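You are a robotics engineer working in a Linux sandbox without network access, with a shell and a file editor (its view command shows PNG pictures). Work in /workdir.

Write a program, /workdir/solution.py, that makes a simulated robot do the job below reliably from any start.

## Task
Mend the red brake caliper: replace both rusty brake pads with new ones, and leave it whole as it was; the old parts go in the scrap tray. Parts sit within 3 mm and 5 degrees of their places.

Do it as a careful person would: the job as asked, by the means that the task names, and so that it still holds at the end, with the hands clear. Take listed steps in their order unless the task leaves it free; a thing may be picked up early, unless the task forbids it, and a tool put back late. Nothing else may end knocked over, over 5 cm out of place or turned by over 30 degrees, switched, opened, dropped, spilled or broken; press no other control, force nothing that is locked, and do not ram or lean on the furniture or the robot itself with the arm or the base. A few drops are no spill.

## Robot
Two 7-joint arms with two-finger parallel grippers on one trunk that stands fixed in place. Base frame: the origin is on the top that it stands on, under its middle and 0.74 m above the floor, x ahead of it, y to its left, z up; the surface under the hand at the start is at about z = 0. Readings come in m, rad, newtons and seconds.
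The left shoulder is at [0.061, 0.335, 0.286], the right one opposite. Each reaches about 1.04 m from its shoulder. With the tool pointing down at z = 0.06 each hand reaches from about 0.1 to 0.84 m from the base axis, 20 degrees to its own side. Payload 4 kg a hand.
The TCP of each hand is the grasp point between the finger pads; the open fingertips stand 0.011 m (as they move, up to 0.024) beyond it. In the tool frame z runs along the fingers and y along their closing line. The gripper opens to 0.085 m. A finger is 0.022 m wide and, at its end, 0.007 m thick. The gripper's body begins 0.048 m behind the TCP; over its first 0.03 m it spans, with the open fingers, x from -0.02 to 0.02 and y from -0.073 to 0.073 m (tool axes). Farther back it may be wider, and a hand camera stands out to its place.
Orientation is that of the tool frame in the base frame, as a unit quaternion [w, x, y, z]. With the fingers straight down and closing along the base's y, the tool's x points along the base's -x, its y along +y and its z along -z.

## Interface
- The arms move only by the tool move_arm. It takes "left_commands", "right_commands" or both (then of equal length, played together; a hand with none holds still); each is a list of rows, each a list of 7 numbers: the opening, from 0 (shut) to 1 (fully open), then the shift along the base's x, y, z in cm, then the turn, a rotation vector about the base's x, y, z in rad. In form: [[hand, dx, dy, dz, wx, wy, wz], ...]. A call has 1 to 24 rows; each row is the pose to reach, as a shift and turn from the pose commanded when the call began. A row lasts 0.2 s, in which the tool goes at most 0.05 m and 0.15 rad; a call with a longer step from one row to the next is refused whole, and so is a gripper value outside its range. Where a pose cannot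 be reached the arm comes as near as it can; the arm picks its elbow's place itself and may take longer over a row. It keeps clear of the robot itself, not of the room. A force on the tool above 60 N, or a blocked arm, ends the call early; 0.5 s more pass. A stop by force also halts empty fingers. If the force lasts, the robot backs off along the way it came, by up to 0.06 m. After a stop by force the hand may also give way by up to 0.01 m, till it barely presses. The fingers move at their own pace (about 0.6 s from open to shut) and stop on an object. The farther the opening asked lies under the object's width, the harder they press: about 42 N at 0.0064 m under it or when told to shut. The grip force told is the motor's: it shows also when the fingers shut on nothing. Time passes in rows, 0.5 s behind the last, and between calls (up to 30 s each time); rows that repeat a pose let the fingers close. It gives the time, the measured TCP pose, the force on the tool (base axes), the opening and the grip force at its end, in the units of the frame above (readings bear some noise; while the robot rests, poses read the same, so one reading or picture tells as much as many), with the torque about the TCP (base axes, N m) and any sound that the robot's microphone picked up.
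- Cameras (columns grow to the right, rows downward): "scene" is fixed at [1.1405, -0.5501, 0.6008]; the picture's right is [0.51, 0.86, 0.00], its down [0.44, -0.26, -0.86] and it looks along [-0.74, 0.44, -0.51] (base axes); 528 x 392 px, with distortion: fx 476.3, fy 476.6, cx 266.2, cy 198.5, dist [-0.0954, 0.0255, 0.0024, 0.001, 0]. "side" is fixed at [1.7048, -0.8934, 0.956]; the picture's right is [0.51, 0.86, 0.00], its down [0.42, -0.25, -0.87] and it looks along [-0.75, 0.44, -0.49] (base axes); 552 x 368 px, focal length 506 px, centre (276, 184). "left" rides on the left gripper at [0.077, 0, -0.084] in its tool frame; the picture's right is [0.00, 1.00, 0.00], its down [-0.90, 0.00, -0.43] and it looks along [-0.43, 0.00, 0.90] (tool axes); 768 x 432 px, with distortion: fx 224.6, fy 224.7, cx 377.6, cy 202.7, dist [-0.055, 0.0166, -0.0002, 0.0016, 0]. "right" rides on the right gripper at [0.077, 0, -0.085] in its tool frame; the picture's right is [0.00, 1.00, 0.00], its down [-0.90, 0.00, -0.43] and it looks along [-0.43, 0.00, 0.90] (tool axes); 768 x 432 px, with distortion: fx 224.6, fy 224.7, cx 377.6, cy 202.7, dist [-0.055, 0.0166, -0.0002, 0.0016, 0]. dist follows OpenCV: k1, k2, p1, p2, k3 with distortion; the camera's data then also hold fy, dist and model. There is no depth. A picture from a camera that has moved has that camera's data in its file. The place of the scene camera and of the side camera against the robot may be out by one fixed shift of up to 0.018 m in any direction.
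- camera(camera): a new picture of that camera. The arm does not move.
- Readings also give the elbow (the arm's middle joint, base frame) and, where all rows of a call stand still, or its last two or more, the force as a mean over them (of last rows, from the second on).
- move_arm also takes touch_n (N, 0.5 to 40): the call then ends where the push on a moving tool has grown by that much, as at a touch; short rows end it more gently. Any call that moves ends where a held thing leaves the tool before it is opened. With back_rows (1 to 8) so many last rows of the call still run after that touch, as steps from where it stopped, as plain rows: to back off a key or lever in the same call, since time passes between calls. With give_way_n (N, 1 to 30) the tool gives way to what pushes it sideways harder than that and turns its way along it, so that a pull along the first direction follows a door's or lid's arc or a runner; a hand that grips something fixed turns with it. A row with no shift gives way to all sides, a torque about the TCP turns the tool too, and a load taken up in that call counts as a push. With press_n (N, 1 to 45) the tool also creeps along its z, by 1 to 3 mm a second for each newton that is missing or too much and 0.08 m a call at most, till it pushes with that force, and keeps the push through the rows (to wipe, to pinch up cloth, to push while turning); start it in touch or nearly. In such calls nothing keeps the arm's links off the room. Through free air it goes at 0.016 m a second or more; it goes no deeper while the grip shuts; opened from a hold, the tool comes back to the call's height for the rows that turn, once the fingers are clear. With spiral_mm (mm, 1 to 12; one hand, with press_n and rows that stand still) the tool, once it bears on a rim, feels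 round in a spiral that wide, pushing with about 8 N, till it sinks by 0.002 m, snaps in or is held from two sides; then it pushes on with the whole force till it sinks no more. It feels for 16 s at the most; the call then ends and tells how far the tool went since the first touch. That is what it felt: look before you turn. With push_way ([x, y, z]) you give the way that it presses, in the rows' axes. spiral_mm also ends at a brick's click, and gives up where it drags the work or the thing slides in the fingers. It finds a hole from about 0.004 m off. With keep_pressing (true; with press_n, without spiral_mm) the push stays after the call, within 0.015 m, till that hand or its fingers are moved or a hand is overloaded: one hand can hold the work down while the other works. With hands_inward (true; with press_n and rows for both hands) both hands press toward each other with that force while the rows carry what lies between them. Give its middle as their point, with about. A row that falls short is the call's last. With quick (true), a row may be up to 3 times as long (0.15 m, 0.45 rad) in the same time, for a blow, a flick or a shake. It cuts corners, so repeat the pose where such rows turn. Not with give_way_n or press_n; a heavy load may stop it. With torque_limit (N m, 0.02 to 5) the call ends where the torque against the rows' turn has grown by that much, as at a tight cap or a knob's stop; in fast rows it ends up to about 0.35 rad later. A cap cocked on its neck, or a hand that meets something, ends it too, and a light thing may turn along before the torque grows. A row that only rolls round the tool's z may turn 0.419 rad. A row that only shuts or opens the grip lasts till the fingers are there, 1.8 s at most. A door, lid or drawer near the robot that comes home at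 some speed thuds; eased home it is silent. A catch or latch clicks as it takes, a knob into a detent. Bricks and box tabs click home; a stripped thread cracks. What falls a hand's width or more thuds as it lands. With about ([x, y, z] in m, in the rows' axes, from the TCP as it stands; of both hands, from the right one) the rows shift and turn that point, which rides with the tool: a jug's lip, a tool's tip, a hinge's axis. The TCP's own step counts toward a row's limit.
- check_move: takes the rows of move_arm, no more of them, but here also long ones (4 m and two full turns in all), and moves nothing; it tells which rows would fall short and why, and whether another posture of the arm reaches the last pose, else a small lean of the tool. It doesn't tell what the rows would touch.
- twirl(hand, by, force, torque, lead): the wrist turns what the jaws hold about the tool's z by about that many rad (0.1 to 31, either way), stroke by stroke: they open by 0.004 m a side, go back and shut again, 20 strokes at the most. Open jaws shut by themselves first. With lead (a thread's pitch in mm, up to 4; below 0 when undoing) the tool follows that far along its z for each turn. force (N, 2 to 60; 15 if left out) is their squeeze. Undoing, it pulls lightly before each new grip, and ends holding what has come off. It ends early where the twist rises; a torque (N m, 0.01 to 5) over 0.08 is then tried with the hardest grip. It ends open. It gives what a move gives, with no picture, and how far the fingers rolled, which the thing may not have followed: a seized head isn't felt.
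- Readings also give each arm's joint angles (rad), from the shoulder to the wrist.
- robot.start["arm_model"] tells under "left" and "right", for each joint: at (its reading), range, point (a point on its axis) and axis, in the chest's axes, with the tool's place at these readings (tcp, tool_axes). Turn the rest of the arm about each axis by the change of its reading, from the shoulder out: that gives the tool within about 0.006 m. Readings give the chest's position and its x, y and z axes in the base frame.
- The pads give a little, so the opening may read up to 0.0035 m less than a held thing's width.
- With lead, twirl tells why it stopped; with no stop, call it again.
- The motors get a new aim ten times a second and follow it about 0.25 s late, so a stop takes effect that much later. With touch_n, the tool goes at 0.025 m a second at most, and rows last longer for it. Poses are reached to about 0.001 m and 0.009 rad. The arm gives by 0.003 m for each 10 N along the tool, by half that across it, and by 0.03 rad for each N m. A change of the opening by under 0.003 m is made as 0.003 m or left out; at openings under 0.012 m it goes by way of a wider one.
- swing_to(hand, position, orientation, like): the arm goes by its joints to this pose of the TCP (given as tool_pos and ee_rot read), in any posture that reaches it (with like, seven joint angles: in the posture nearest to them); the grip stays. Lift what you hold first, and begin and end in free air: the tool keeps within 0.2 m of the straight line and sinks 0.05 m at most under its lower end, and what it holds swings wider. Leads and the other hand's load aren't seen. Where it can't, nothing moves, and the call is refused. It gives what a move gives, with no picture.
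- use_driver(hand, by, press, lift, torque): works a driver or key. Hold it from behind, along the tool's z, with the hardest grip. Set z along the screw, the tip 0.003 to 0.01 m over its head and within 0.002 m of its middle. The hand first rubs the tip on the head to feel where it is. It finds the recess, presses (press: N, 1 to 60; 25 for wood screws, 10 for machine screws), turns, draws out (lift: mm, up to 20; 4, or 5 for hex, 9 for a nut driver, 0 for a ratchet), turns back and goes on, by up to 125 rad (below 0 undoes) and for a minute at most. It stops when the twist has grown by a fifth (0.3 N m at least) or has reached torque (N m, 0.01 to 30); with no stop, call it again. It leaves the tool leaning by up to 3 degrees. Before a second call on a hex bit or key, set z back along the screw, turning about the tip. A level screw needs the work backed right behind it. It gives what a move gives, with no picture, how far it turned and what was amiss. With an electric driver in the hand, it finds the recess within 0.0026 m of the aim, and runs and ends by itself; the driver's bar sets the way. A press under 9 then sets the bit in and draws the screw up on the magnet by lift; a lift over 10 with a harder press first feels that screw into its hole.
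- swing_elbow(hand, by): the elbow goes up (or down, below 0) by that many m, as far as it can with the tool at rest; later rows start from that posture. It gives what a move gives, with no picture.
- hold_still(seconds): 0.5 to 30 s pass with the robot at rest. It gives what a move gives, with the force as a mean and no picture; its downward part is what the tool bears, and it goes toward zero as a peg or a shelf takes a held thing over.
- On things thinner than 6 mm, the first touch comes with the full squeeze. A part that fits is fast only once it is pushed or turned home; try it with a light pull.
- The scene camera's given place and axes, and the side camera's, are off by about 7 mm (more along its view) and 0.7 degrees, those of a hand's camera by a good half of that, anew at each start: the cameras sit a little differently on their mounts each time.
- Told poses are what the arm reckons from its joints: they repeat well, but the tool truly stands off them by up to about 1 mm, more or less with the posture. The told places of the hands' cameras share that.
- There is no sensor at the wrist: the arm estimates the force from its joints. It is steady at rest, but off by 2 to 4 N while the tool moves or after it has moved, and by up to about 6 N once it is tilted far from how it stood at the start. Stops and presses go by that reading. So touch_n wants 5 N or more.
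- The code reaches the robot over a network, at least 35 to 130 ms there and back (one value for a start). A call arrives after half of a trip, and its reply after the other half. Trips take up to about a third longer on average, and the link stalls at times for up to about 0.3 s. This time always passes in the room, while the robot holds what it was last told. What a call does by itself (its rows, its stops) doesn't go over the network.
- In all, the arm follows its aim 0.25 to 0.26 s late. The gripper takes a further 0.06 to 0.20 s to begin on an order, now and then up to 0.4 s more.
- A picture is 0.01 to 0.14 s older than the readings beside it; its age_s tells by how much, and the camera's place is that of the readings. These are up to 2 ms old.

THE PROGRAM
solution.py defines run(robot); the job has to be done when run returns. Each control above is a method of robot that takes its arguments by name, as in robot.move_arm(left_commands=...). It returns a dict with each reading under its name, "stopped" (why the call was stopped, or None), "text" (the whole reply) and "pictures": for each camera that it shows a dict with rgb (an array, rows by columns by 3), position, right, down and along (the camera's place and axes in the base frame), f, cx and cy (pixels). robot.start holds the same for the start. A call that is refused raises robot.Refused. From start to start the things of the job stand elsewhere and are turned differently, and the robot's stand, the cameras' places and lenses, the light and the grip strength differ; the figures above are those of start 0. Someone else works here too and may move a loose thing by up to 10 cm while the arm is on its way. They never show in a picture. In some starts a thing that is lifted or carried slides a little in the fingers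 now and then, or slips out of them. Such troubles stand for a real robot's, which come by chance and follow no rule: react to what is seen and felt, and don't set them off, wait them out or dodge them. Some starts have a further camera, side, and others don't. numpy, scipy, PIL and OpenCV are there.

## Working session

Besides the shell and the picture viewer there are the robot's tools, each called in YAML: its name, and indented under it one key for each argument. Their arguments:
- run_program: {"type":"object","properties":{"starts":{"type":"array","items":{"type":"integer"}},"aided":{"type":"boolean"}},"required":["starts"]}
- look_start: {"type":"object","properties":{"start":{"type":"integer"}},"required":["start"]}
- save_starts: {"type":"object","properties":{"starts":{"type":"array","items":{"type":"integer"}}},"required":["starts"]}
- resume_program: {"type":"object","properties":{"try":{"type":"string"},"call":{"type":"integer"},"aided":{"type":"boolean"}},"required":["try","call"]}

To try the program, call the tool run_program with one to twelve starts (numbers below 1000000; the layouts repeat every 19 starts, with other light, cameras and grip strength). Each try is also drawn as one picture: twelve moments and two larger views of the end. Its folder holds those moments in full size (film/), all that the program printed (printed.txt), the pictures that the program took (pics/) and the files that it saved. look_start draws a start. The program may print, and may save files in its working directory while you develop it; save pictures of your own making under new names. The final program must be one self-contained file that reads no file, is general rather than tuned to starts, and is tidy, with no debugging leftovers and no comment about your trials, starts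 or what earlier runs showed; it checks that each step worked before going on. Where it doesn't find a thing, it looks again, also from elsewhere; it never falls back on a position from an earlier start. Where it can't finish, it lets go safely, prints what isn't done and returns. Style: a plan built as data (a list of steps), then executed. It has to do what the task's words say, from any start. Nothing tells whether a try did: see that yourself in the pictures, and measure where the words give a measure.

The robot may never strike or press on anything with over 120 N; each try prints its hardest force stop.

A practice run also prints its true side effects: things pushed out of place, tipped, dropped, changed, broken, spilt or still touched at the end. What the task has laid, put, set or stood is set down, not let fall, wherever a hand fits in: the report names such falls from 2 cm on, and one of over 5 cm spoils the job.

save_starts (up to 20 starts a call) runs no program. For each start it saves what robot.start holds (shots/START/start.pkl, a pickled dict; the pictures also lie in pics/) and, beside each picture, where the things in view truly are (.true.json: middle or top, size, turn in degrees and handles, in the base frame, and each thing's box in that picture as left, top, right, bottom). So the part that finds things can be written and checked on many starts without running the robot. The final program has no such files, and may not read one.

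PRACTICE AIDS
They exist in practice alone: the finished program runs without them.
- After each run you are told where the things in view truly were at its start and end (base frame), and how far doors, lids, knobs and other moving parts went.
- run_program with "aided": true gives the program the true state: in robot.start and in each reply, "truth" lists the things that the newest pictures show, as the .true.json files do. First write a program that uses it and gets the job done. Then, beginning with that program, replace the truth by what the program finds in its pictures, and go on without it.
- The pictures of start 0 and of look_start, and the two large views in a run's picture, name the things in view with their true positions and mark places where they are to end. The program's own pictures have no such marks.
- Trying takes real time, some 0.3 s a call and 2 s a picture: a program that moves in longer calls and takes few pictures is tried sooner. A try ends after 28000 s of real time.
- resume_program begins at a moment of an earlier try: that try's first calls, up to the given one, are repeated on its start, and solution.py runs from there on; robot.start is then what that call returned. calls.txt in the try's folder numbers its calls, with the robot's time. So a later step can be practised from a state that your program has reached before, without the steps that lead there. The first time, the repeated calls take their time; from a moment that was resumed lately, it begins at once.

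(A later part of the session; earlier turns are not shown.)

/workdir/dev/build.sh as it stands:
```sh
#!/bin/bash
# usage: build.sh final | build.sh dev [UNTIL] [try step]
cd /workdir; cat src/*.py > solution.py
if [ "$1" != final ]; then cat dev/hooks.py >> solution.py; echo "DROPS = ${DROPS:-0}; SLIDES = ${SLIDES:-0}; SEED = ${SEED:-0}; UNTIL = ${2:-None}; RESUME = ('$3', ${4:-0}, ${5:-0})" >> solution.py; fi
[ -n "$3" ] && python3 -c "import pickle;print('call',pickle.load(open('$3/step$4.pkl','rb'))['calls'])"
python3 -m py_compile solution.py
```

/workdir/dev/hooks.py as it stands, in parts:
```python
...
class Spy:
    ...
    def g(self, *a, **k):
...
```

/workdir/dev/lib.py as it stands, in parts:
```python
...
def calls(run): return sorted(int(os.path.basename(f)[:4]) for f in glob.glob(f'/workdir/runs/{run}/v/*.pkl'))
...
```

View /workdir/runs/041_start1005/film.png

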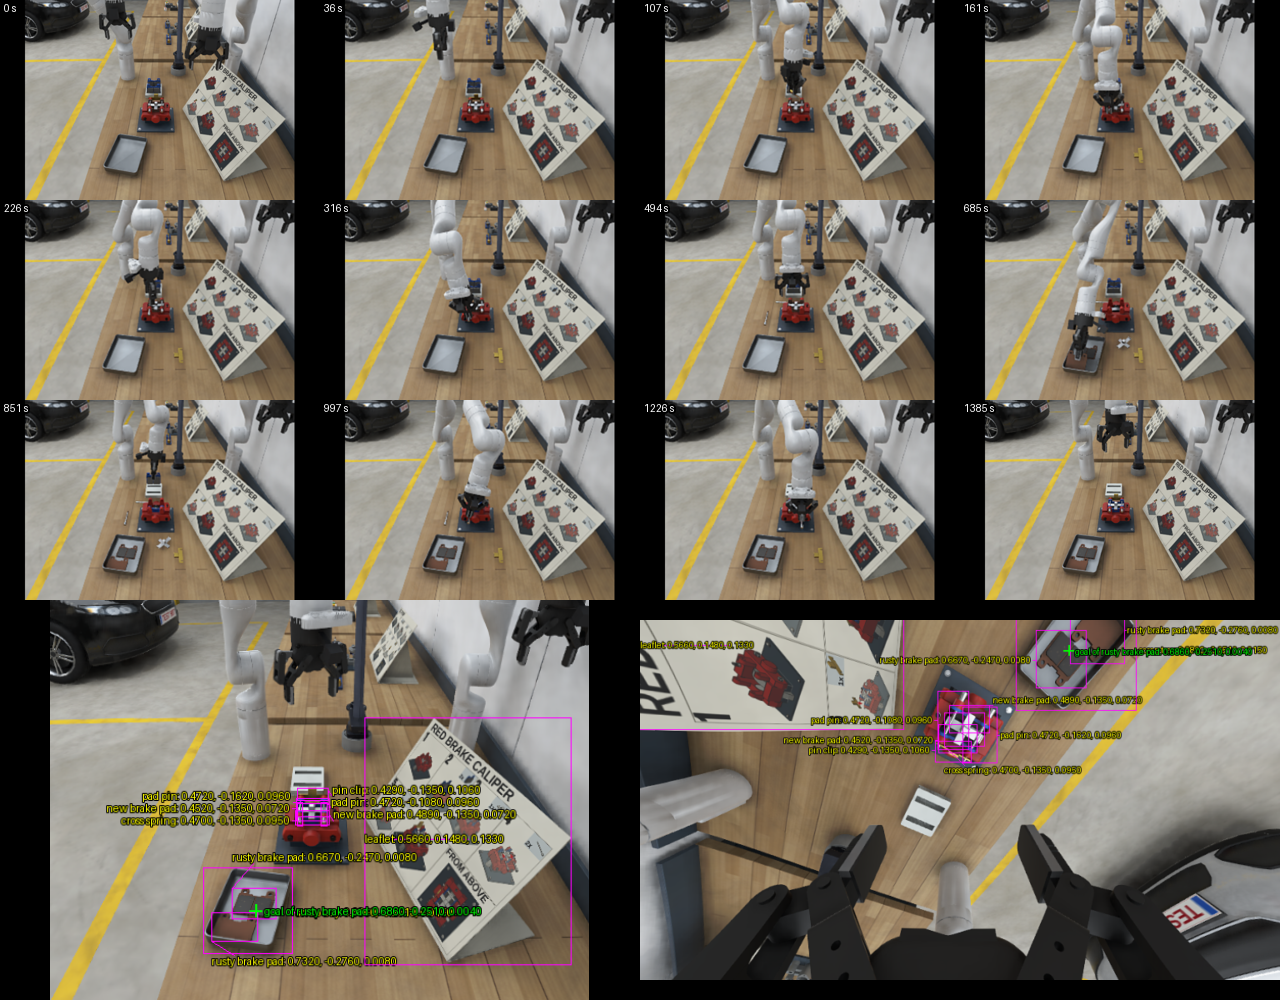

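```bash
cd /workdir && ls runs/041_start1000/pics | head -6; ls runs/041_start1000/pics | wc -l; cat runs/041_start1000/pics/$(ls runs/041_start1000/pics | grep json | sed -n 5p) | head -c 600; echo; python3 - <<'E'
import glob
for r in sorted(glob.glob('runs/041_start*')):
    L=[l.split() for l in open(r+'/calls.txt')]
    cams=[(int(l[0]),float(l[1])) for l in L if l[3]=='camera']
    G=[]
    for k,(c,t) in enumerate(cams):
        if G and c-G[-1][-1][1]<=4: G[-1].append((k,c,t))
        else: G.append([(k,c,t)])
    print(r[-4:],len(cams),' '.join(f"{len(g)}" + (f"@{g[0][0]}" if len(g)>3 else '') for g in G))
E
cat dev/hooks.py | head -80; cat dev/sum.py
```

```text
000_left.json
000_left.png
000_right.json
000_right.png
000_scene.json
000_scene.png
186
{"position": [0.9561, 0.5135, 0.801], "right": [-0.5882, 0.8087, 0.0], "down": [0.6049, 0.4399, -0.6638], "along": [-0.5368, -0.3904, -0.748], "f": 387.7, "cx": 266.2, "cy": 198.5, "fy": 388.0, "dist": [-0.0954, 0.0255, 0.0024, 0.001, 0], "model": "radial", "age_s": 0.097}
1000 89 1 9@1 4@10 4@14 4@18 6@22 2 2 4@32 5@36 1 5@42 1 5@48 5@53 3 5@61 5@66 3 5@74 3 5@82 2
1001 78 1 9@1 4@10 2 4@16 2 2 4@24 5@28 1 5@34 1 5@40 5@45 5@50 5@55 3 5@63 3 5@71 2
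1002 91 1 9@1 4@10 2 4@16 4@20 4@24 7@28 5@35 1 6@41 1 5@48 3 5@56 5@61 5@66 3 5@74 3 2 5@84 2
1003 112 1 9@1 4@10 4@14 4@18 6@22 2 2 4@32 5@36 1 5@42 1 2 3 5@53 3 5@61 5@66 5@71 7@76 5@83 3 2 2 2 5@97 1 2 5@105 2
1004 100 1 9@1 4@10 4@14 4@18 4@22 6@26 2 2 4@36 5@40 1 5@46 1 5@52 5@57 3 5@65 7@70 5@77 3 5@85 3 5@93 2
1005 92 1 9@1 4@10 4@14 4@18 6@22 2 4@30 5@34 1 6@40 1 5@47 3 5@55 5@60 5@65 3 2 2 5@77 3 5@85 2
1006 89 1 9@1 4@10 2 4@16 2 2 4@24 5@28 6@33 1 7@40 1 5@48 5@53 3 5@61 5@66 3 5@74 3 5@82 2
1007 95 1 9@1 4@10 2 2 4@18 4@22 4@26 6@30 5@36 1 5@42 1 5@48 5@53 5@58 5@63 3 5@71 5@76 1 4@82 7@86 2
1008 96 1 3 9@4 2 2 2 2 4@21 2 2 4@29 5@33 1 1 4@40 1 5@45 5@50 3 5@58 5@63 3 2 2 5@75 1 2 2 2 2 4@89 1 2
1009 101 1 9@1 4@10 2 4@16 2 2 4@24 6@28 1 5@35 1 5@41 5@46 5@51 4@56 1 5@61 7@66 5@73 5@78 3 5@86 3 5@94 2


# ---- dev hooks
import pickle, time, traceback, os
import warnings; warnings.filterwarnings("ignore", message="Gimbal")
np.set_printoptions(precision=1, suppress=True, linewidth=200)
_LOG = open("log.txt", "w"); _S = dict(calls=0, t=0, truth=[], pics=0, job=None, depth=0)
def log(*a):
    print(f"{_S['calls']:4d} {_S['t']:6.1f} " + "  " * _S['depth'] + " ".join(f"{x:.2f}" if isinstance(x, (float, np.floating)) else str(x) for x in a), file=_LOG, flush=True)
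class Spy:
    def __init__(s, robot, start): s.r, s.start, s.Refused = robot, start, robot.Refused
    def __getattr__(s, name):
        if name.startswith('__'): raise AttributeError(name)
        def call(**k):
            try: r = getattr(s.r, name)(**k)
            except s.Refused as e: log("REFUSED", name, str(e)[:200]); raise
            _S['calls'] += 1; _S['t'] = r.get('time_s', _S['t'])
            if name == 'camera':
                t = r.get('truth') or []; _S['truth'] = t['things'] if isinstance(t, dict) else t; _S['pics'] += 1
            side = 'left' if 'left_commands' in k or k.get('hand') == 'left' else 'right'
            extra = [l[:150] for l in r['text'].split('\n') if 'heard' in l or 'out of reach' in l or 'refus' in l]
            stop = r['stopped'] or ''
            if (stop or extra) and name != 'camera':
                log("  !", name, 1000 * np.array(r[side + '_tool_pos']), np.array(r[side + '_force']), f"touch {k.get('touch_n')}" if 'asked' in stop else stop[:110], *extra)
            return r
        return call
_NAMES = {'clip': 'pin clip', 'spring': 'cross spring', 'pin': 'pad pin', 'old pad': 'rusty brake pad', 'new pad': 'new brake pad', 'scrap tray': 'scrap tray'}
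def terr(p):
    name = [v for k, v in _NAMES.items() if p.name.endswith(k)]
    ts = [t for t in _S['truth'] if name and t['name'] == name[0]]
    if not ts or p.pose is None: return ''
    t = min(ts, key=lambda t: norm(1e3 * np.array(t['centre']) - p.centre))
    return f"err {p.centre - 1e3 * np.array(t['centre'])} true yaw {t['yaw']} tilt {t['tilt']}"
def show(p):
    if p.pose is None: return 'None'
    s = f"{p.centre} ypr {Rotation.from_matrix(p.pose[:3, :3]).as_euler('ZYX', True)}"
    if getattr(p, 'seat', None) is not None and norm(p.seat[:3, 3] - p.pose[:3, 3]) < 110: s += f" seat {(inv(p.seat) @ p.pose)[:3, 3]}"
    return s + ' ' + terr(p)
def trace(cls, name, after=None, before=None):
    f = getattr(cls, name)
    def g(self, *a, **k):
        if before: before(self, *a)
        _S['depth'] += bool(before); t0 = time.process_time()
        try: r = f(self, *a, **k)
        except (Mishap, GiveUp) as e:
            if not getattr(e, 'logged', 0): log("MISHAP in", name, e); e.logged = 1
            raise
        finally: _S['depth'] -= bool(before)
        if after: after(self, r, *a)
        if time.process_time() - t0 > 12 and not before: log("slow", name, time.process_time() - t0)
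        return r
    setattr(cls, name, g)
def state(job):
    w = job.worker
    return dict(poses={t.name: (t.pose, getattr(t, 'seat', None)) for t in job.bench.things}, lens=w.lens, wood=w.wood, side=w.hand.side, aim=w.hand.aim,
                opening=w.hand.opening, held=w.held and w.held.name, grip=w.grip and tuple(w.grip), calls=_S['calls'], pose=w.hand.pose, width=w.hand.width, angles=w.hand.angles,
                maps=[np.packbits(job.bench.wood), np.packbits(job.bench.free)])
def restore(job, d):
    for t in job.bench.things: t.pose, t.seat = d['poses'].get(t.name, (t.pose, None))
    b = job.bench; b.wood = np.unpackbits(d['maps'][0]).reshape(b.free.shape) > 0; b.learn([])
    hand = [h for h in job.hands if h.side == d['side']][0]; w = job.worker = Worker(hand, b)
    w.lens, w.wood, hand.aim, hand.opening, w.held, w.grip = d['lens'], d['wood'], d['aim'], d['opening'], job.parts.get(d['held']), d['grip'] and Grip(*d['grip'])
    hand.pose, hand.width, hand.angles = d['pose'], d['width'], d['angles']
def _picture(self):
    p = self.robot.camera(camera=self.side)["pictures"][self.side]
    if _S['job'] and _S['job'].worker:
        os.makedirs('v', exist_ok=True)
        pickle.dump(dict(p, rgb=cv2.imencode('.png', p['rgb'])[1].ravel(), state=state(_S['job']), truth=_S['truth']), open(f"v/{_S['calls']:04d}.pkl", 'wb'))
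    return p
Hand.picture = _picture
_best_fit, _search = best_fit, search
def best_fit(thing, *a, **k):
    r = _best_fit(thing, *a, **k); log("  fit", thing.name, r, show(thing)); return r
def search(thing, *a, **k):
    r = _search(thing, *a, **k); log("  search", thing.name, *r, show(thing)); return r
def _step(job, step):
    log("=====", step.words, 'cpu', time.process_time(), 'pics', _S['pics']); pickle.dump(state(job), open(f"step{[s.words for s in PLAN].index(step.words)}.pkl", 'wb'))
def _choice(w, r, part, *a):
    if not r: return log("choose: none")
    tool = r[1] @ r[0].pose
import sys,re,glob,os
import numpy as np
CAP=int(os.environ.get('CAP',4))
def vec(s): return np.array([float(x) for x in s.split()])
for d in [d for a in sys.argv[1:] for d in sorted(glob.glob(f'/workdir/runs/{a}*'),key=lambda d:(d.split('_start')[0],int(d.split('_start')[1])))]:
    L=open(d+'/log.txt').read().split('\n'); print('##',os.path.basename(d)); steps=[]; cur='survey'; grasps=0; n={}
    for l in L:
        if '=====' in l: steps.append(grasps); grasps=0; cur=l.split('===== ')[1].split(' cpu')[0]
        grasps+='grasped' in l
        m=re.search(r'err \[([^\]]*)\]',l); e=np.linalg.norm(vec(m.group(1))) if m else 0
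        short=re.sub(r'\s+',' ',re.sub(r'ypr \[[^\]]*\]','',l))[:170]
        if any(k in l for k in ('MISHAP','REFUSED','Traceback','Error','slow','left the tool','thud','end cpu','force above','blocked')) or ('measure' in l and (e>2.5 or 'False' in l)) or (' hold ' in l and e>3):
            n[cur]=n.get(cur,0)+1
            if n[cur]<=CAP or 'end cpu' in l: print('  ',cur[-14:],'|',short)
    print('   grasps',steps[1:]+[grasps])
```

```bash
cd /workdir && dev/build.sh dev None && tail -1 solution.py && df -h /workdir | tail -1
```

```text
DROPS = 0; SLIDES = 0; SEED = 0; UNTIL = None; RESUME = ('', 0, 0)
/dev/vda        252G   12G   70G  14% /
```

run_program:
  starts: [1000,1001,1002,1003,1004,1005,1006,1007,1008,1009]
  aided: true

```text
start 1000: the program ran to its end; ended at 1350 s after 708 calls; force stops 0; side effects: none; picture: runs/042_start1000/film.png
truly, at the start (base frame, m): new brake pad middle [0.802, 0.155, 0.036], turned 180.0 degrees; new brake pad middle [0.738, 0.155, 0.036], turned 180.0 degrees; cross spring middle [0.53, 0.135, 0.095], turned 180.0 degrees; pad pin middle [0.528, 0.162, 0.096], turned 88.0 degrees; pad pin middle [0.528, 0.108, 0.096], turned 88.0 degrees; pin clip middle [0.571, 0.135, 0.106], turned 180.0 degrees; rusty brake pad middle [0.552, 0.135, 0.072], turned 180.0 degrees; rusty brake pad middle [0.508, 0.135, 0.072], turned 0.0 degrees; scrap top [0.258, 0.23, 0.004], turned -176.0 degrees; leaflet middle [0.556, -0.139, 0.133], turned 177.0 degrees
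truly, at the end (base frame, m): new brake pad middle [0.549, 0.135, 0.072], turned -180.0 degrees; new brake pad middle [0.512, 0.135, 0.072], turned 0.0 degrees; cross spring middle [0.53, 0.135, 0.095], turned -180.0 degrees; pad pin middle [0.528, 0.162, 0.096], turned -93.0 degrees; pad pin middle [0.528, 0.108, 0.096], turned -89.0 degrees; pin clip middle [0.571, 0.135, 0.106], turned -180.0 degrees; rusty brake pad middle [0.219, 0.216, 0.009], turned 4.0 degrees; rusty brake pad middle [0.287, 0.241, 0.008], turned 105.0 degrees; scrap top [0.258, 0.23, 0.004], turned -176.0 degrees; scrap tray middle [0.258, 0.23, 0.015], turned -176.0 degrees; leaflet middle [0.556, -0.139, 0.133], turned 177.0 degrees
Both pads are replaced and the caliper is whole again.

start 1001: the program ran to its end; ended at 1152 s after 611 calls; force stops 0; side effects: none; picture: runs/042_start1001/film.png
truly, at the start (base frame, m): new brake pad middle [0.198, -0.155, 0.036], turned 0.0 degrees; new brake pad middle [0.262, -0.155, 0.036], turned 0.0 degrees; cross spring middle [0.47, -0.135, 0.095], turned 0.0 degrees; pad pin middle [0.472, -0.162, 0.096], turned -92.0 degrees; pad pin middle [0.472, -0.108, 0.096], turned -92.0 degrees; pin clip middle [0.429, -0.135, 0.106], turned 0.0 degrees; rusty brake pad middle [0.448, -0.135, 0.072], turned 0.0 degrees; rusty brake pad middle [0.492, -0.135, 0.072], turned 180.0 degrees; scrap top [0.738, -0.131, 0.004], turned -14.0 degrees; leaflet middle [0.474, 0.101, 0.133], turned 1.0 degrees
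truly, at the end (base frame, m): new brake pad middle [0.489, -0.135, 0.072], turned 180.0 degrees; new brake pad middle [0.452, -0.135, 0.072], turned 0.0 degrees; cross spring middle [0.471, -0.136, 0.095], turned 0.0 degrees; pad pin middle [0.471, -0.162, 0.096], turned 88.0 degrees; pad pin middle [0.471, -0.108, 0.096], turned 90.0 degrees; pin clip middle [0.429, -0.135, 0.106], turned 0.0 degrees; rusty brake pad middle [0.699, -0.138, 0.008], turned 94.0 degrees; rusty brake pad middle [0.771, -0.139, 0.008], turned 94.0 degrees; scrap top [0.738, -0.131, 0.004], turned -14.0 degrees; leaflet middle [0.474, 0.101, 0.133], turned 1.0 degrees
Both pads are replaced and the caliper is whole again.

start 1002: the program ran to its end; ended at 2089 s after 863 calls; force stops 0; side effects: none; picture: runs/042_start1002/film.png
truly, at the start (base frame, m): new brake pad middle [0.198, -0.155, 0.036], turned 0.0 degrees; new brake pad middle [0.262, -0.155, 0.036], turned 0.0 degrees; cross spring middle [0.47, -0.135, 0.095], turned 0.0 degrees; pad pin middle [0.472, -0.162, 0.096], turned -92.0 degrees; pad pin middle [0.472, -0.108, 0.096], turned -92.0 degrees; pin clip middle [0.429, -0.135, 0.106], turned 0.0 degrees; rusty brake pad middle [0.448, -0.135, 0.072], turned 0.0 degrees; rusty brake pad middle [0.492, -0.135, 0.072], turned 180.0 degrees; scrap top [0.678, -0.209, 0.004], turned -26.0 degrees; leaflet middle [0.4, 0.131, 0.133], turned -1.0 degrees; scrap tray middle [0.678, -0.209, 0.015], turned -26.0 degrees
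truly, at the end (base frame, m): new brake pad middle [-0.056, -0.176, 0.008], turned -11.0 degrees; new brake pad middle [0.262, -0.155, 0.036], turned 0.0 degrees; cross spring middle [0.721, -0.08, 0.012], turned -30.0 degrees; pad pin middle [0.339, -0.2, 0.004], turned -3.0 degrees; pad pin middle [0.478, -0.281, 0.004], turned -82.0 degrees; pin clip middle [0.674, -0.011, 0.003], turned -110.0 degrees; rusty brake pad middle [0.643, -0.209, 0.013], turned 155.0 degrees; rusty brake pad middle [0.709, -0.211, 0.008], turned 72.0 degrees; scrap top [0.674, -0.216, 0.004], turned -25.0 degrees; leaflet middle [0.4, 0.131, 0.133], turned -1.0 degrees
Stopped, because the arm cannot get there. Not done: fit the first new pad; fit the second new pad; put the spring back; push the first pin home; push the second pin home; snap the clip on.

start 1003: the program ran to its end; ended at 1398 s after 709 calls; force stops 0; side effects: none; picture: runs/042_start1003/film.png
truly, at the start (base frame, m): new brake pad middle [0.145, 0.202, 0.036], turned -90.0 degrees; new brake pad middle [0.145, 0.138, 0.036], turned -90.0 degrees; cross spring middle [0.165, -0.07, 0.095], turned -90.0 degrees; pad pin middle [0.138, -0.072, 0.096], turned 178.0 degrees; pad pin middle [0.192, -0.072, 0.096], turned 178.0 degrees; pin clip middle [0.165, -0.029, 0.106], turned -90.0 degrees; rusty brake pad middle [0.165, -0.048, 0.072], turned -90.0 degrees; rusty brake pad middle [0.165, -0.092, 0.072], turned 90.0 degrees; scrap top [0.22, -0.335, 0.004], turned -69.0 degrees; leaflet middle [0.418, 0.055, 0.133], turned -69.0 degrees; scrap tray middle [0.22, -0.335, 0.015], turned -69.0 degrees
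truly, at the end (base frame, m): new brake pad middle [0.166, -0.051, 0.072], turned -90.0 degrees; new brake pad middle [0.165, -0.088, 0.072], turned 90.0 degrees; cross spring middle [0.166, -0.07, 0.095], turned -90.0 degrees; pad pin middle [0.138, -0.071, 0.096], turned 0.0 degrees; pad pin middle [0.192, -0.071, 0.096], turned -176.0 degrees; pin clip middle [0.165, -0.029, 0.106], turned -90.0 degrees; rusty brake pad middle [0.244, -0.363, 0.008], turned 123.0 degrees; rusty brake pad middle [0.189, -0.31, 0.008], turned -158.0 degrees; scrap top [0.22, -0.335, 0.004], turned -69.0 degrees; leaflet middle [0.418, 0.055, 0.133], turned -69.0 degrees
Both pads are replaced and the caliper is whole again.

start 1004: the program ran to its end; ended at 1490 s after 748 calls; force stops 0; side effects: none; picture: runs/042_start1004/film.png
truly, at the start (base frame, m): new brake pad middle [0.802, 0.155, 0.036], turned 180.0 degrees; new brake pad middle [0.738, 0.155, 0.036], turned 180.0 degrees; cross spring middle [0.53, 0.135, 0.095], turned 180.0 degrees; pad pin middle [0.528, 0.162, 0.096], turned 88.0 degrees; pad pin middle [0.528, 0.108, 0.096], turned 88.0 degrees; pin clip middle [0.571, 0.135, 0.106], turned 180.0 degrees; rusty brake pad middle [0.552, 0.135, 0.072], turned 180.0 degrees; rusty brake pad middle [0.508, 0.135, 0.072], turned 0.0 degrees; scrap top [0.308, 0.218, 0.004], turned -164.0 degrees; leaflet middle [0.453, -0.174, 0.133], turned -168.0 degrees
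truly, at the end (base frame, m): new brake pad middle [0.549, 0.135, 0.072], turned 180.0 degrees; new brake pad middle [0.512, 0.134, 0.072], turned 0.0 degrees; cross spring middle [0.53, 0.135, 0.095], turned -180.0 degrees; pad pin middle [0.528, 0.162, 0.096], turned -89.0 degrees; pad pin middle [0.528, 0.108, 0.096], turned -90.0 degrees; pin clip middle [0.571, 0.135, 0.106], turned -179.0 degrees; rusty brake pad middle [0.336, 0.239, 0.008], turned -169.0 degrees; rusty brake pad middle [0.274, 0.208, 0.008], turned -42.0 degrees; scrap top [0.308, 0.218, 0.004], turned -164.0 degrees; scrap tray middle [0.308, 0.218, 0.015], turned -164.0 degrees; leaflet middle [0.453, -0.174, 0.133], turned -168.0 degrees
Both pads are replaced and the caliper is whole again.

start 1005: the program ran to its end; ended at 1503 s after 808 calls; force stops 0; side effects: none; picture: runs/042_start1005/film.png
truly, at the start (base frame, m): new brake pad middle [0.198, -0.155, 0.036], turned 0.0 degrees; new brake pad middle [0.262, -0.155, 0.036], turned 0.0 degrees; cross spring middle [0.47, -0.135, 0.095], turned 0.0 degrees; pad pin middle [0.472, -0.162, 0.096], turned -92.0 degrees; pad pin middle [0.472, -0.108, 0.096], turned -92.0 degrees; pin clip middle [0.429, -0.135, 0.106], turned 0.0 degrees; rusty brake pad middle [0.448, -0.135, 0.072], turned 0.0 degrees; rusty brake pad middle [0.492, -0.135, 0.072], turned 180.0 degrees; scrap top [0.686, -0.244, 0.004], turned -10.0 degrees; leaflet middle [0.566, 0.148, 0.133], turned 16.0 degrees
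truly, at the end (base frame, m): new brake pad middle [0.489, -0.135, 0.072], turned -180.0 degrees; new brake pad middle [0.451, -0.135, 0.072], turned 0.0 degrees; cross spring middle [0.47, -0.135, 0.095], turned 0.0 degrees; pad pin middle [0.472, -0.162, 0.096], turned 90.0 degrees; pad pin middle [0.472, -0.108, 0.096], turned 88.0 degrees; pin clip middle [0.429, -0.135, 0.106], turned 0.0 degrees; rusty brake pad middle [0.655, -0.255, 0.008], turned 127.0 degrees; rusty brake pad middle [0.727, -0.256, 0.008], turned -48.0 degrees; scrap top [0.686, -0.248, 0.004], turned -9.0 degrees; leaflet middle [0.566, 0.148, 0.133], turned 16.0 degrees; scrap tray middle [0.686, -0.248, 0.015], turned -9.0 degrees
Both pads are replaced and the caliper is whole again.

start 1006: the program ran to its end; ended at 1239 s after 665 calls; force stops 0; side effects: none; picture: runs/042_start1006/film.png
truly, at the start (base frame, m): new brake pad middle [0.802, 0.155, 0.036], turned 180.0 degrees; new brake pad middle [0.738, 0.155, 0.036], turned 180.0 degrees; cross spring middle [0.53, 0.135, 0.095], turned 180.0 degrees; pad pin middle [0.528, 0.162, 0.096], turned 88.0 degrees; pad pin middle [0.528, 0.108, 0.096], turned 88.0 degrees; pin clip middle [0.571, 0.135, 0.106], turned 180.0 degrees; rusty brake pad middle [0.552, 0.135, 0.072], turned 180.0 degrees; rusty brake pad middle [0.508, 0.135, 0.072], turned 0.0 degrees; scrap top [0.256, 0.256, 0.004], turned -154.0 degrees; leaflet middle [0.452, -0.143, 0.133], turned -169.0 degrees; scrap tray middle [0.256, 0.256, 0.015], turned -154.0 degrees
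truly, at the end (base frame, m): new brake pad middle [0.549, 0.135, 0.072], turned -180.0 degrees; new brake pad middle [0.511, 0.135, 0.072], turned 0.0 degrees; cross spring middle [0.53, 0.136, 0.095], turned 180.0 degrees; pad pin middle [0.528, 0.162, 0.096], turned 88.0 degrees; pad pin middle [0.528, 0.108, 0.096], turned -88.0 degrees; pin clip middle [0.571, 0.135, 0.106], turned 180.0 degrees; rusty brake pad middle [0.224, 0.228, 0.008], turned -128.0 degrees; rusty brake pad middle [0.276, 0.285, 0.008], turned 108.0 degrees; scrap top [0.256, 0.256, 0.004], turned -154.0 degrees; leaflet middle [0.452, -0.143, 0.133], turned -169.0 degrees; scrap tray middle [0.256, 0.256, 0.015], turned -154.0 degrees
Both pads are replaced and the caliper is whole again.

start 1007: the program ran to its end; ended at 1335 s after 704 calls; force stops 0; side effects: none; picture: runs/042_start1007/film.png
truly, at the start (base frame, m): new brake pad middle [0.198, -0.155, 0.036], turned 0.0 degrees; new brake pad middle [0.262, -0.155, 0.036], turned 0.0 degrees; cross spring middle [0.47, -0.135, 0.095], turned 0.0 degrees; pad pin middle [0.472, -0.162, 0.096], turned -92.0 degrees; pad pin middle [0.472, -0.108, 0.096], turned -92.0 degrees; pin clip middle [0.429, -0.135, 0.106], turned 0.0 degrees; rusty brake pad middle [0.448, -0.135, 0.072], turned 0.0 degrees; rusty brake pad middle [0.492, -0.135, 0.072], turned 180.0 degrees; scrap top [0.729, -0.093, 0.004], turned -26.0 degrees; leaflet middle [0.569, 0.152, 0.133], turned -4.0 degrees; scrap tray middle [0.729, -0.093, 0.015], turned -26.0 degrees
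truly, at the end (base frame, m): new brake pad middle [0.489, -0.135, 0.072], turned -180.0 degrees; new brake pad middle [0.451, -0.136, 0.072], turned 0.0 degrees; cross spring middle [0.47, -0.135, 0.095], turned 0.0 degrees; pad pin middle [0.472, -0.162, 0.096], turned 89.0 degrees; pad pin middle [0.472, -0.108, 0.096], turned 90.0 degrees; pin clip middle [0.429, -0.135, 0.106], turned 0.0 degrees; rusty brake pad middle [0.692, -0.091, 0.008], turned -19.0 degrees; rusty brake pad middle [0.765, -0.102, 0.008], turned 61.0 degrees; scrap top [0.729, -0.093, 0.004], turned -26.0 degrees; leaflet middle [0.569, 0.152, 0.133], turned -4.0 degrees
Both pads are replaced and the caliper is whole again.

start 1008: the program ran to its end; ended at 1442 s after 686 calls; force stops 0; side effects: none; picture: runs/042_start1008/film.png
truly, at the start (base frame, m): new brake pad middle [0.145, 0.202, 0.036], turned -90.0 degrees; new brake pad middle [0.145, 0.138, 0.036], turned -90.0 degrees; cross spring middle [0.165, -0.07, 0.095], turned -90.0 degrees; pad pin middle [0.138, -0.072, 0.096], turned 178.0 degrees; pad pin middle [0.192, -0.072, 0.096], turned 178.0 degrees; pin clip middle [0.165, -0.029, 0.106], turned -90.0 degrees; rusty brake pad middle [0.165, -0.048, 0.072], turned -90.0 degrees; rusty brake pad middle [0.165, -0.092, 0.072], turned 90.0 degrees; scrap top [0.224, -0.352, 0.004], turned -105.0 degrees; leaflet middle [0.43, 0.022, 0.133], turned -89.0 degrees; scrap tray middle [0.224, -0.352, 0.015], turned -105.0 degrees
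truly, at the end (base frame, m): new brake pad middle [0.165, -0.051, 0.072], turned -90.0 degrees; new brake pad middle [0.165, -0.089, 0.072], turned 90.0 degrees; cross spring middle [0.165, -0.07, 0.095], turned -90.0 degrees; pad pin middle [0.138, -0.072, 0.096], turned 0.0 degrees; pad pin middle [0.192, -0.071, 0.096], turned -2.0 degrees; pin clip middle [0.165, -0.029, 0.106], turned -90.0 degrees; rusty brake pad middle [0.244, -0.317, 0.008], turned -102.0 degrees; rusty brake pad middle [0.205, -0.38, 0.008], turned 169.0 degrees; scrap top [0.224, -0.352, 0.004], turned -105.0 degrees; leaflet middle [0.43, 0.022, 0.133], turned -89.0 degrees
Both pads are replaced and the caliper is whole again.

start 1009: the program ran to its end; ended at 1245 s after 645 calls; force stops 0; side effects: none; picture: runs/042_start1009/film.png
truly, at the start (base frame, m): new brake pad middle [0.198, -0.155, 0.036], turned 0.0 degrees; new brake pad middle [0.262, -0.155, 0.036], turned 0.0 degrees; cross spring middle [0.47, -0.135, 0.095], turned 0.0 degrees; pad pin middle [0.472, -0.162, 0.096], turned -92.0 degrees; pad pin middle [0.472, -0.108, 0.096], turned -92.0 degrees; pin clip middle [0.429, -0.135, 0.106], turned 0.0 degrees; rusty brake pad middle [0.448, -0.135, 0.072], turned 0.0 degrees; rusty brake pad middle [0.492, -0.135, 0.072], turned 180.0 degrees; scrap top [0.692, -0.103, 0.004], turned 31.0 degrees; leaflet middle [0.515, 0.154, 0.133], turned -9.0 degrees; scrap tray middle [0.692, -0.103, 0.015], turned 31.0 degrees
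truly, at the end (base frame, m): new brake pad middle [0.489, -0.136, 0.072], turned 180.0 degrees; new brake pad middle [0.451, -0.135, 0.072], turned 0.0 degrees; cross spring middle [0.47, -0.135, 0.095], turned 1.0 degrees; pad pin middle [0.471, -0.162, 0.096], turned -89.0 degrees; pad pin middle [0.472, -0.108, 0.096], turned 90.0 degrees; pin clip middle [0.429, -0.135, 0.106], turned 0.0 degrees; rusty brake pad middle [0.669, -0.132, 0.008], turned 143.0 degrees; rusty brake pad middle [0.721, -0.087, 0.008], turned 40.0 degrees; scrap top [0.692, -0.103, 0.004], turned 31.0 degrees; leaflet middle [0.515, 0.154, 0.133], turned -9.0 degrees; scrap tray middle [0.692, -0.103, 0.015], turned 31.0 degrees
Both pads are replaced and the caliper is whole again.
```

```bash
cd /workdir && dev/build.sh final && cmp solution.py dev/builds/solution_041.py && python3 dev/sum.py 042 | cut -c1-190
```

```text
## 042_start1000
   ap the clip on |  708 1349.7 end cpu 78.10 pics 83
   grasps [1, 3, 3, 1, 1, 1, 1, 2, 1, 1, 1, 1]
## 042_start1001
   ap the clip on |  611 1152.5 end cpu 71.64 pics 79
   grasps [1, 2, 2, 1, 1, 1, 2, 1, 1, 1, 1, 1]
## 042_start1002
    the first pin |  119 260.4 measure first pin True [ 338.6 -198.8 1.3] err [-0.4 1.2 -2.7] true yaw -3.0 tilt 88
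   the second pin |  152 318.0 ! move_arm [ 558.8 -108.4 114.6] [ 0.5 1. -0.7] stopped in row 5 (right hand): the held thing left the tool; the commanded pose is now the measured one
   the second pin |  152 318.0 MISHAP in twist the second pin slipped out of the fingers
   the spring off |  239 478.5 slow measure 13.47
    first new pad |  345 728.6 MISHAP in take the first new pad slipped out of the fingers
    first new pad |  385 832.7 slow pair 25.44
    first new pad |  392 878.1 slow put_aside 34.87
    first new pad |  392 878.1 slow fit 34.87
    first new pad |  863 2088.5 end cpu 251.50 pics 127
   grasps [1, 2, 3, 1, 1, 1, 1]
## 042_start1003
    the first pin |  94 218.0 ! move_arm [ 133.2 -153.9 110.7] [0.3 1.4 1.7] stopped in row 5 (right hand): the held thing left the tool; the commanded pose is now the measured one
    the first pin |  94 218.0 MISHAP in twist the first pin slipped out of the fingers
    first old pad |  332 667.8 measure first old pad True [ 193.9 -314.4 13.6] err [ 2.9 -0.4 5.6] true yaw -165.0 tilt 90
   ap the clip on |  709 1398.3 end cpu 83.74 pics 89
   grasps [1, 3, 3, 1, 1, 1, 1, 2, 1, 1, 1, 1]
## 042_start1004
    the first pin |  87 202.6 ! move_arm [444.1 165.2 110.5] [ 1.4 0.8 -0.3] stopped in row 5 (left hand): the held thing left the tool; the commanded pose is now the measured one
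    the first pin |  87 202.6 MISHAP in twist the first pin slipped out of the fingers
   the second pin |  237 476.3 ! move_arm [440.9 107. 113. ] [0.7 0.4 1.5] stopped in row 3 (left hand): the held thing left the tool; the commanded pose is now the measured one
   the second pin |  237 476.3 MISHAP in twist the second pin slipped out of the fingers
   the spring off |  320 642.7 slow measure 14.28
   first pin home |  603 1232.1 measure first pin True [447.2 161.6 96.3] seat [80.9 0.4 0.5] err [-6.8 -0.4 0.3] true yaw -89.0 tilt 90
   ap the clip on |  748 1489.4 end cpu 109.56 pics 101
   grasps [1, 4, 3, 1, 1, 1, 1, 2, 1, 1, 1, 1]
## 042_start1005
    the first pin |  99 214.3 ! move_arm [ 558.9 -157.6 112.9] [ 0.1 0.5 -0.3] stopped in row 5 (right hand): the held thing left the tool; the commanded pose is now the measured one
    the first pin |  99 214.3 MISHAP in twist the first pin slipped out of the fingers
   first pin home |  556 1076.5 measure first pin True [ 546.2 -162.1 98. ] seat [74.9 0.4 2.1] err [-2.8 -0.1 -2. ] true yaw -78.0 tilt 85
   first pin home |  574 1108.1 measure first pin True [ 547.4 -162.7 96.1] seat [76.1 -0.2 0.3] err [-0.6 -0.7 -3.9] true yaw -78.0 tilt 85
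   ap the clip on |  808 1502.5 end cpu 82.59 pics 95
   grasps [1, 3, 2, 1, 1, 1, 2, 1, 1, 3, 1, 1]
## 042_start1006
   ap the clip on |  665 1238.7 end cpu 76.14 pics 81
   grasps [1, 2, 3, 1, 1, 1, 1, 2, 1, 1, 1, 1]
## 042_start1007
   the second pin |  190 376.1 ! move_arm [ 556.2 -102.1 114.3] [0.7 2. 0.7] stopped in row 5 (right hand): the held thing left the tool; the commanded pose is now the measured one
   the second pin |  190 376.1 MISHAP in twist the second pin slipped out of the fingers
   ap the clip on |  704 1335.4 end cpu 82.59 pics 86
   grasps [1, 3, 3, 1, 1, 1, 1, 1, 1, 1, 1, 1]
## 042_start1008
   ap the clip on |  686 1441.5 end cpu 78.02 pics 86
   grasps [1, 3, 3, 1, 1, 1, 1, 2, 1, 1, 1, 1]
## 042_start1009
   ap the clip on |  645 1245.2 end cpu 67.75 pics 78
   grasps [1, 2, 3, 1, 1, 1, 1, 1, 1, 1, 1, 1]
```

View /workdir/runs/042_start1002/film.png

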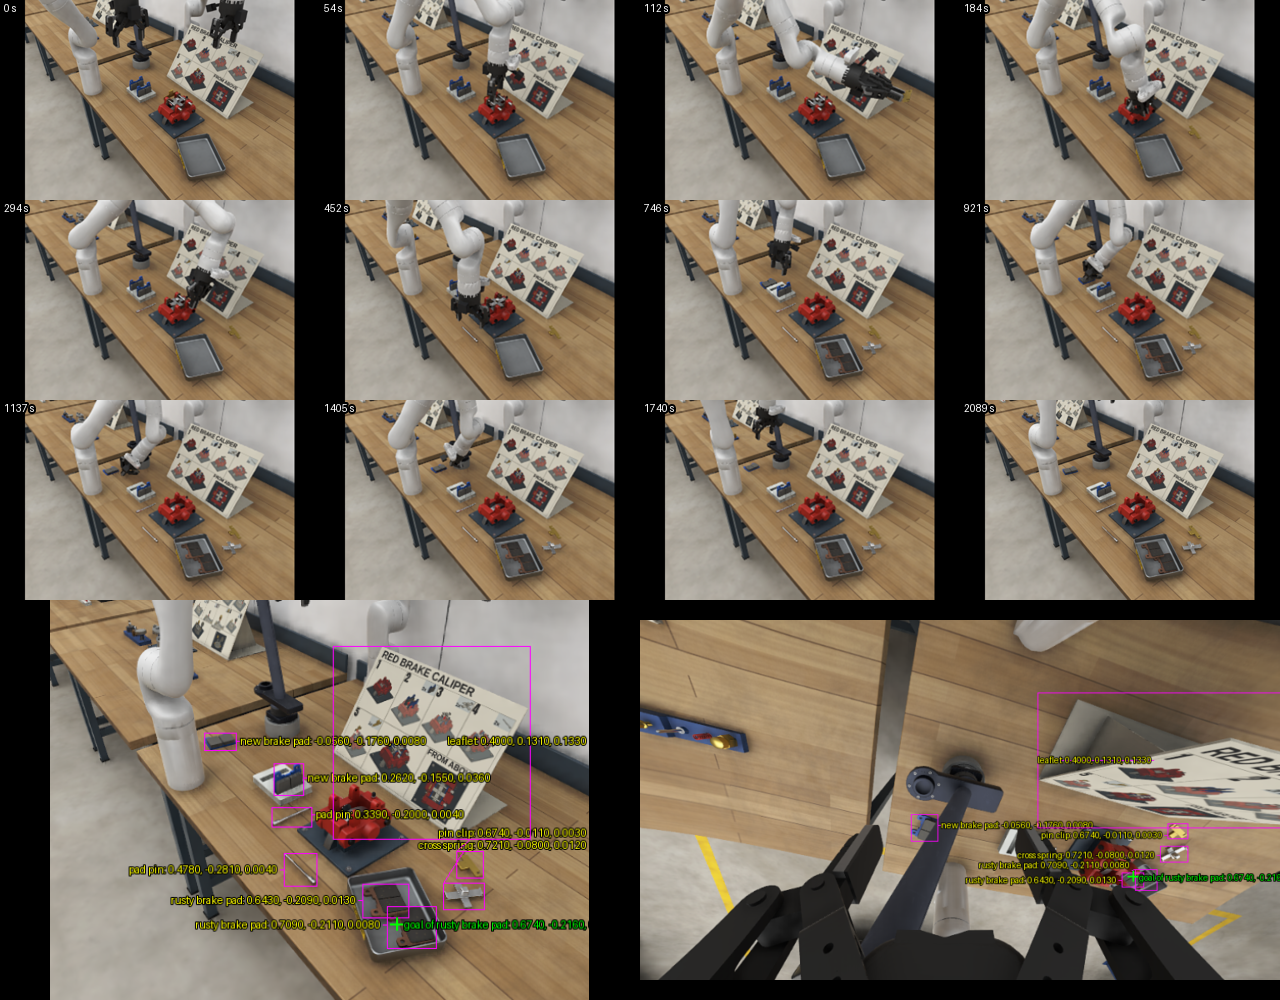

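```bash
cd /workdir && cat dev/lq.sh; W=170 dev/lq.sh 042_start1002 330 470 | grep -v "  search\|  fit \|choose: none" | head -70
```

```text
#!/bin/bash
# lq.sh run from to [include-regex]
awk -v a=$2 -v b=$3 '$1>=a && $1<=b' /workdir/runs/$1/log.txt | grep -E "${4:-measure|choose|grasped|MISHAP|release|INJECTED|REFUSED|=====|slow}" | sed -E 's/ +/ /g; s/\[ /[/g; s/ \]/]/g; s/^ ?([0-9]+) [0-9.]+/\1/; s/move_arm //; s/(first|second) //; s/true yaw/ty/; s/([0-9]{2,})\.[0-9]*/\1/g; s/ q \[.*//' | cut -c1-${W:-130} | uniq -f1 -c | sed -E 's/^ +1 //'
335 measure new pad True [197 -154 35] ypr [-0. 0.2 0.4] err [-0.4 0.5 -0.4] ty 0.0 tilt 0
335 choose grip [7.5 3.5 56] [0. -2.1 -9.8] w 15 cost 0.88 goal [314 -85 0.] tool z [1.5 -1.5 -9.8]
344 grasped new pad [197 -150 59] w 14
345 MISHAP in take the new pad slipped out of the fingers
358 measure new pad True [120 -161 7.6] ypr [-1.7 -90 0.] err [-1.1 -0.3 -0.4] ty -3.0 tilt 90
358 choose grip [40 10 6.2] [-9.4 -3. 1.6] w 0 cost 2.23 goal [109 -150 0.1] tool z [-1.7 -3. -9.4]
372 measure new pad True [80 -149 7.5] ypr [-0.6 -90 0.] err [-0.4 0.8 -0.5] ty -3.0 tilt 90
372 choose grip [40 10 6.1] [-9.4 -3. 1.7] w 0 cost 2.47 goal [124 -106 0.] tool z [-1.7 -3. -9.4]
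385 measure new pad True [92 -107 7.4] ypr [-0.6 -90 0.] err [0.1 0.8 -0.6] ty -2.0 tilt 90
385 slow pair 25
385 choose grip [40 7.2 2.7] [-9.4 -1.7 2.9] w 0 cost 2.17 goal [112 -151 -0.1] tool z [-3. -1.7 -9.4]
392 slow put_aside 34
392 slow fit 34
398 measure new pad True [79 -148 7.5] ypr [-0.7 -90 0.] err [-0.2 0.4 -0.5] ty -3.0 tilt 90
398 choose grip [36 -5.9 10] [-7.9 -3.1 5.3] w 0 cost 2.80 goal [67 -149 -0.] tool z [-5.3 -3.1 -7.9]
419 measure new pad True [36 -149 7.5] ypr [-0.8 -90 0.] err [0.5 0.6 -0.5] ty -3.0 tilt 90
419 choose grip [36 11 -3.7] [-7.9 -3.2 5.3] w 0 cost 3.06 goal [25 -161 0.] tool z [-5.3 -3.1 -7.9]
432 measure new pad True [-6.5 -161 7.5] ypr [-0.5 -90 0.] err [0.5 0.6 -0.5] ty -2.0 tilt 90
432 choose grip [36 11 -3.7] [-7.9 -3.1 5.3] w 0 cost 3.16 goal [-17 -173 -0.] tool z [-5.3 -3.1 -7.9]
441 measure new pad True [-48 -173 7.6] ypr [0.9 -90 0.] err [0.2 0.8 -0.4] ty -2.0 tilt 90
441 choose grip [26 25 -14] [-7.9 -3. 5.4] w 0 cost 4.08 goal [27 -161 0.1] tool z [-5.3 -3.1 -7.9]
465 measure new pad False [-48 -173 4.1] ypr [16 -71 -19] err [1.5 0.9 -3.9] ty -2.0 tilt 90
```

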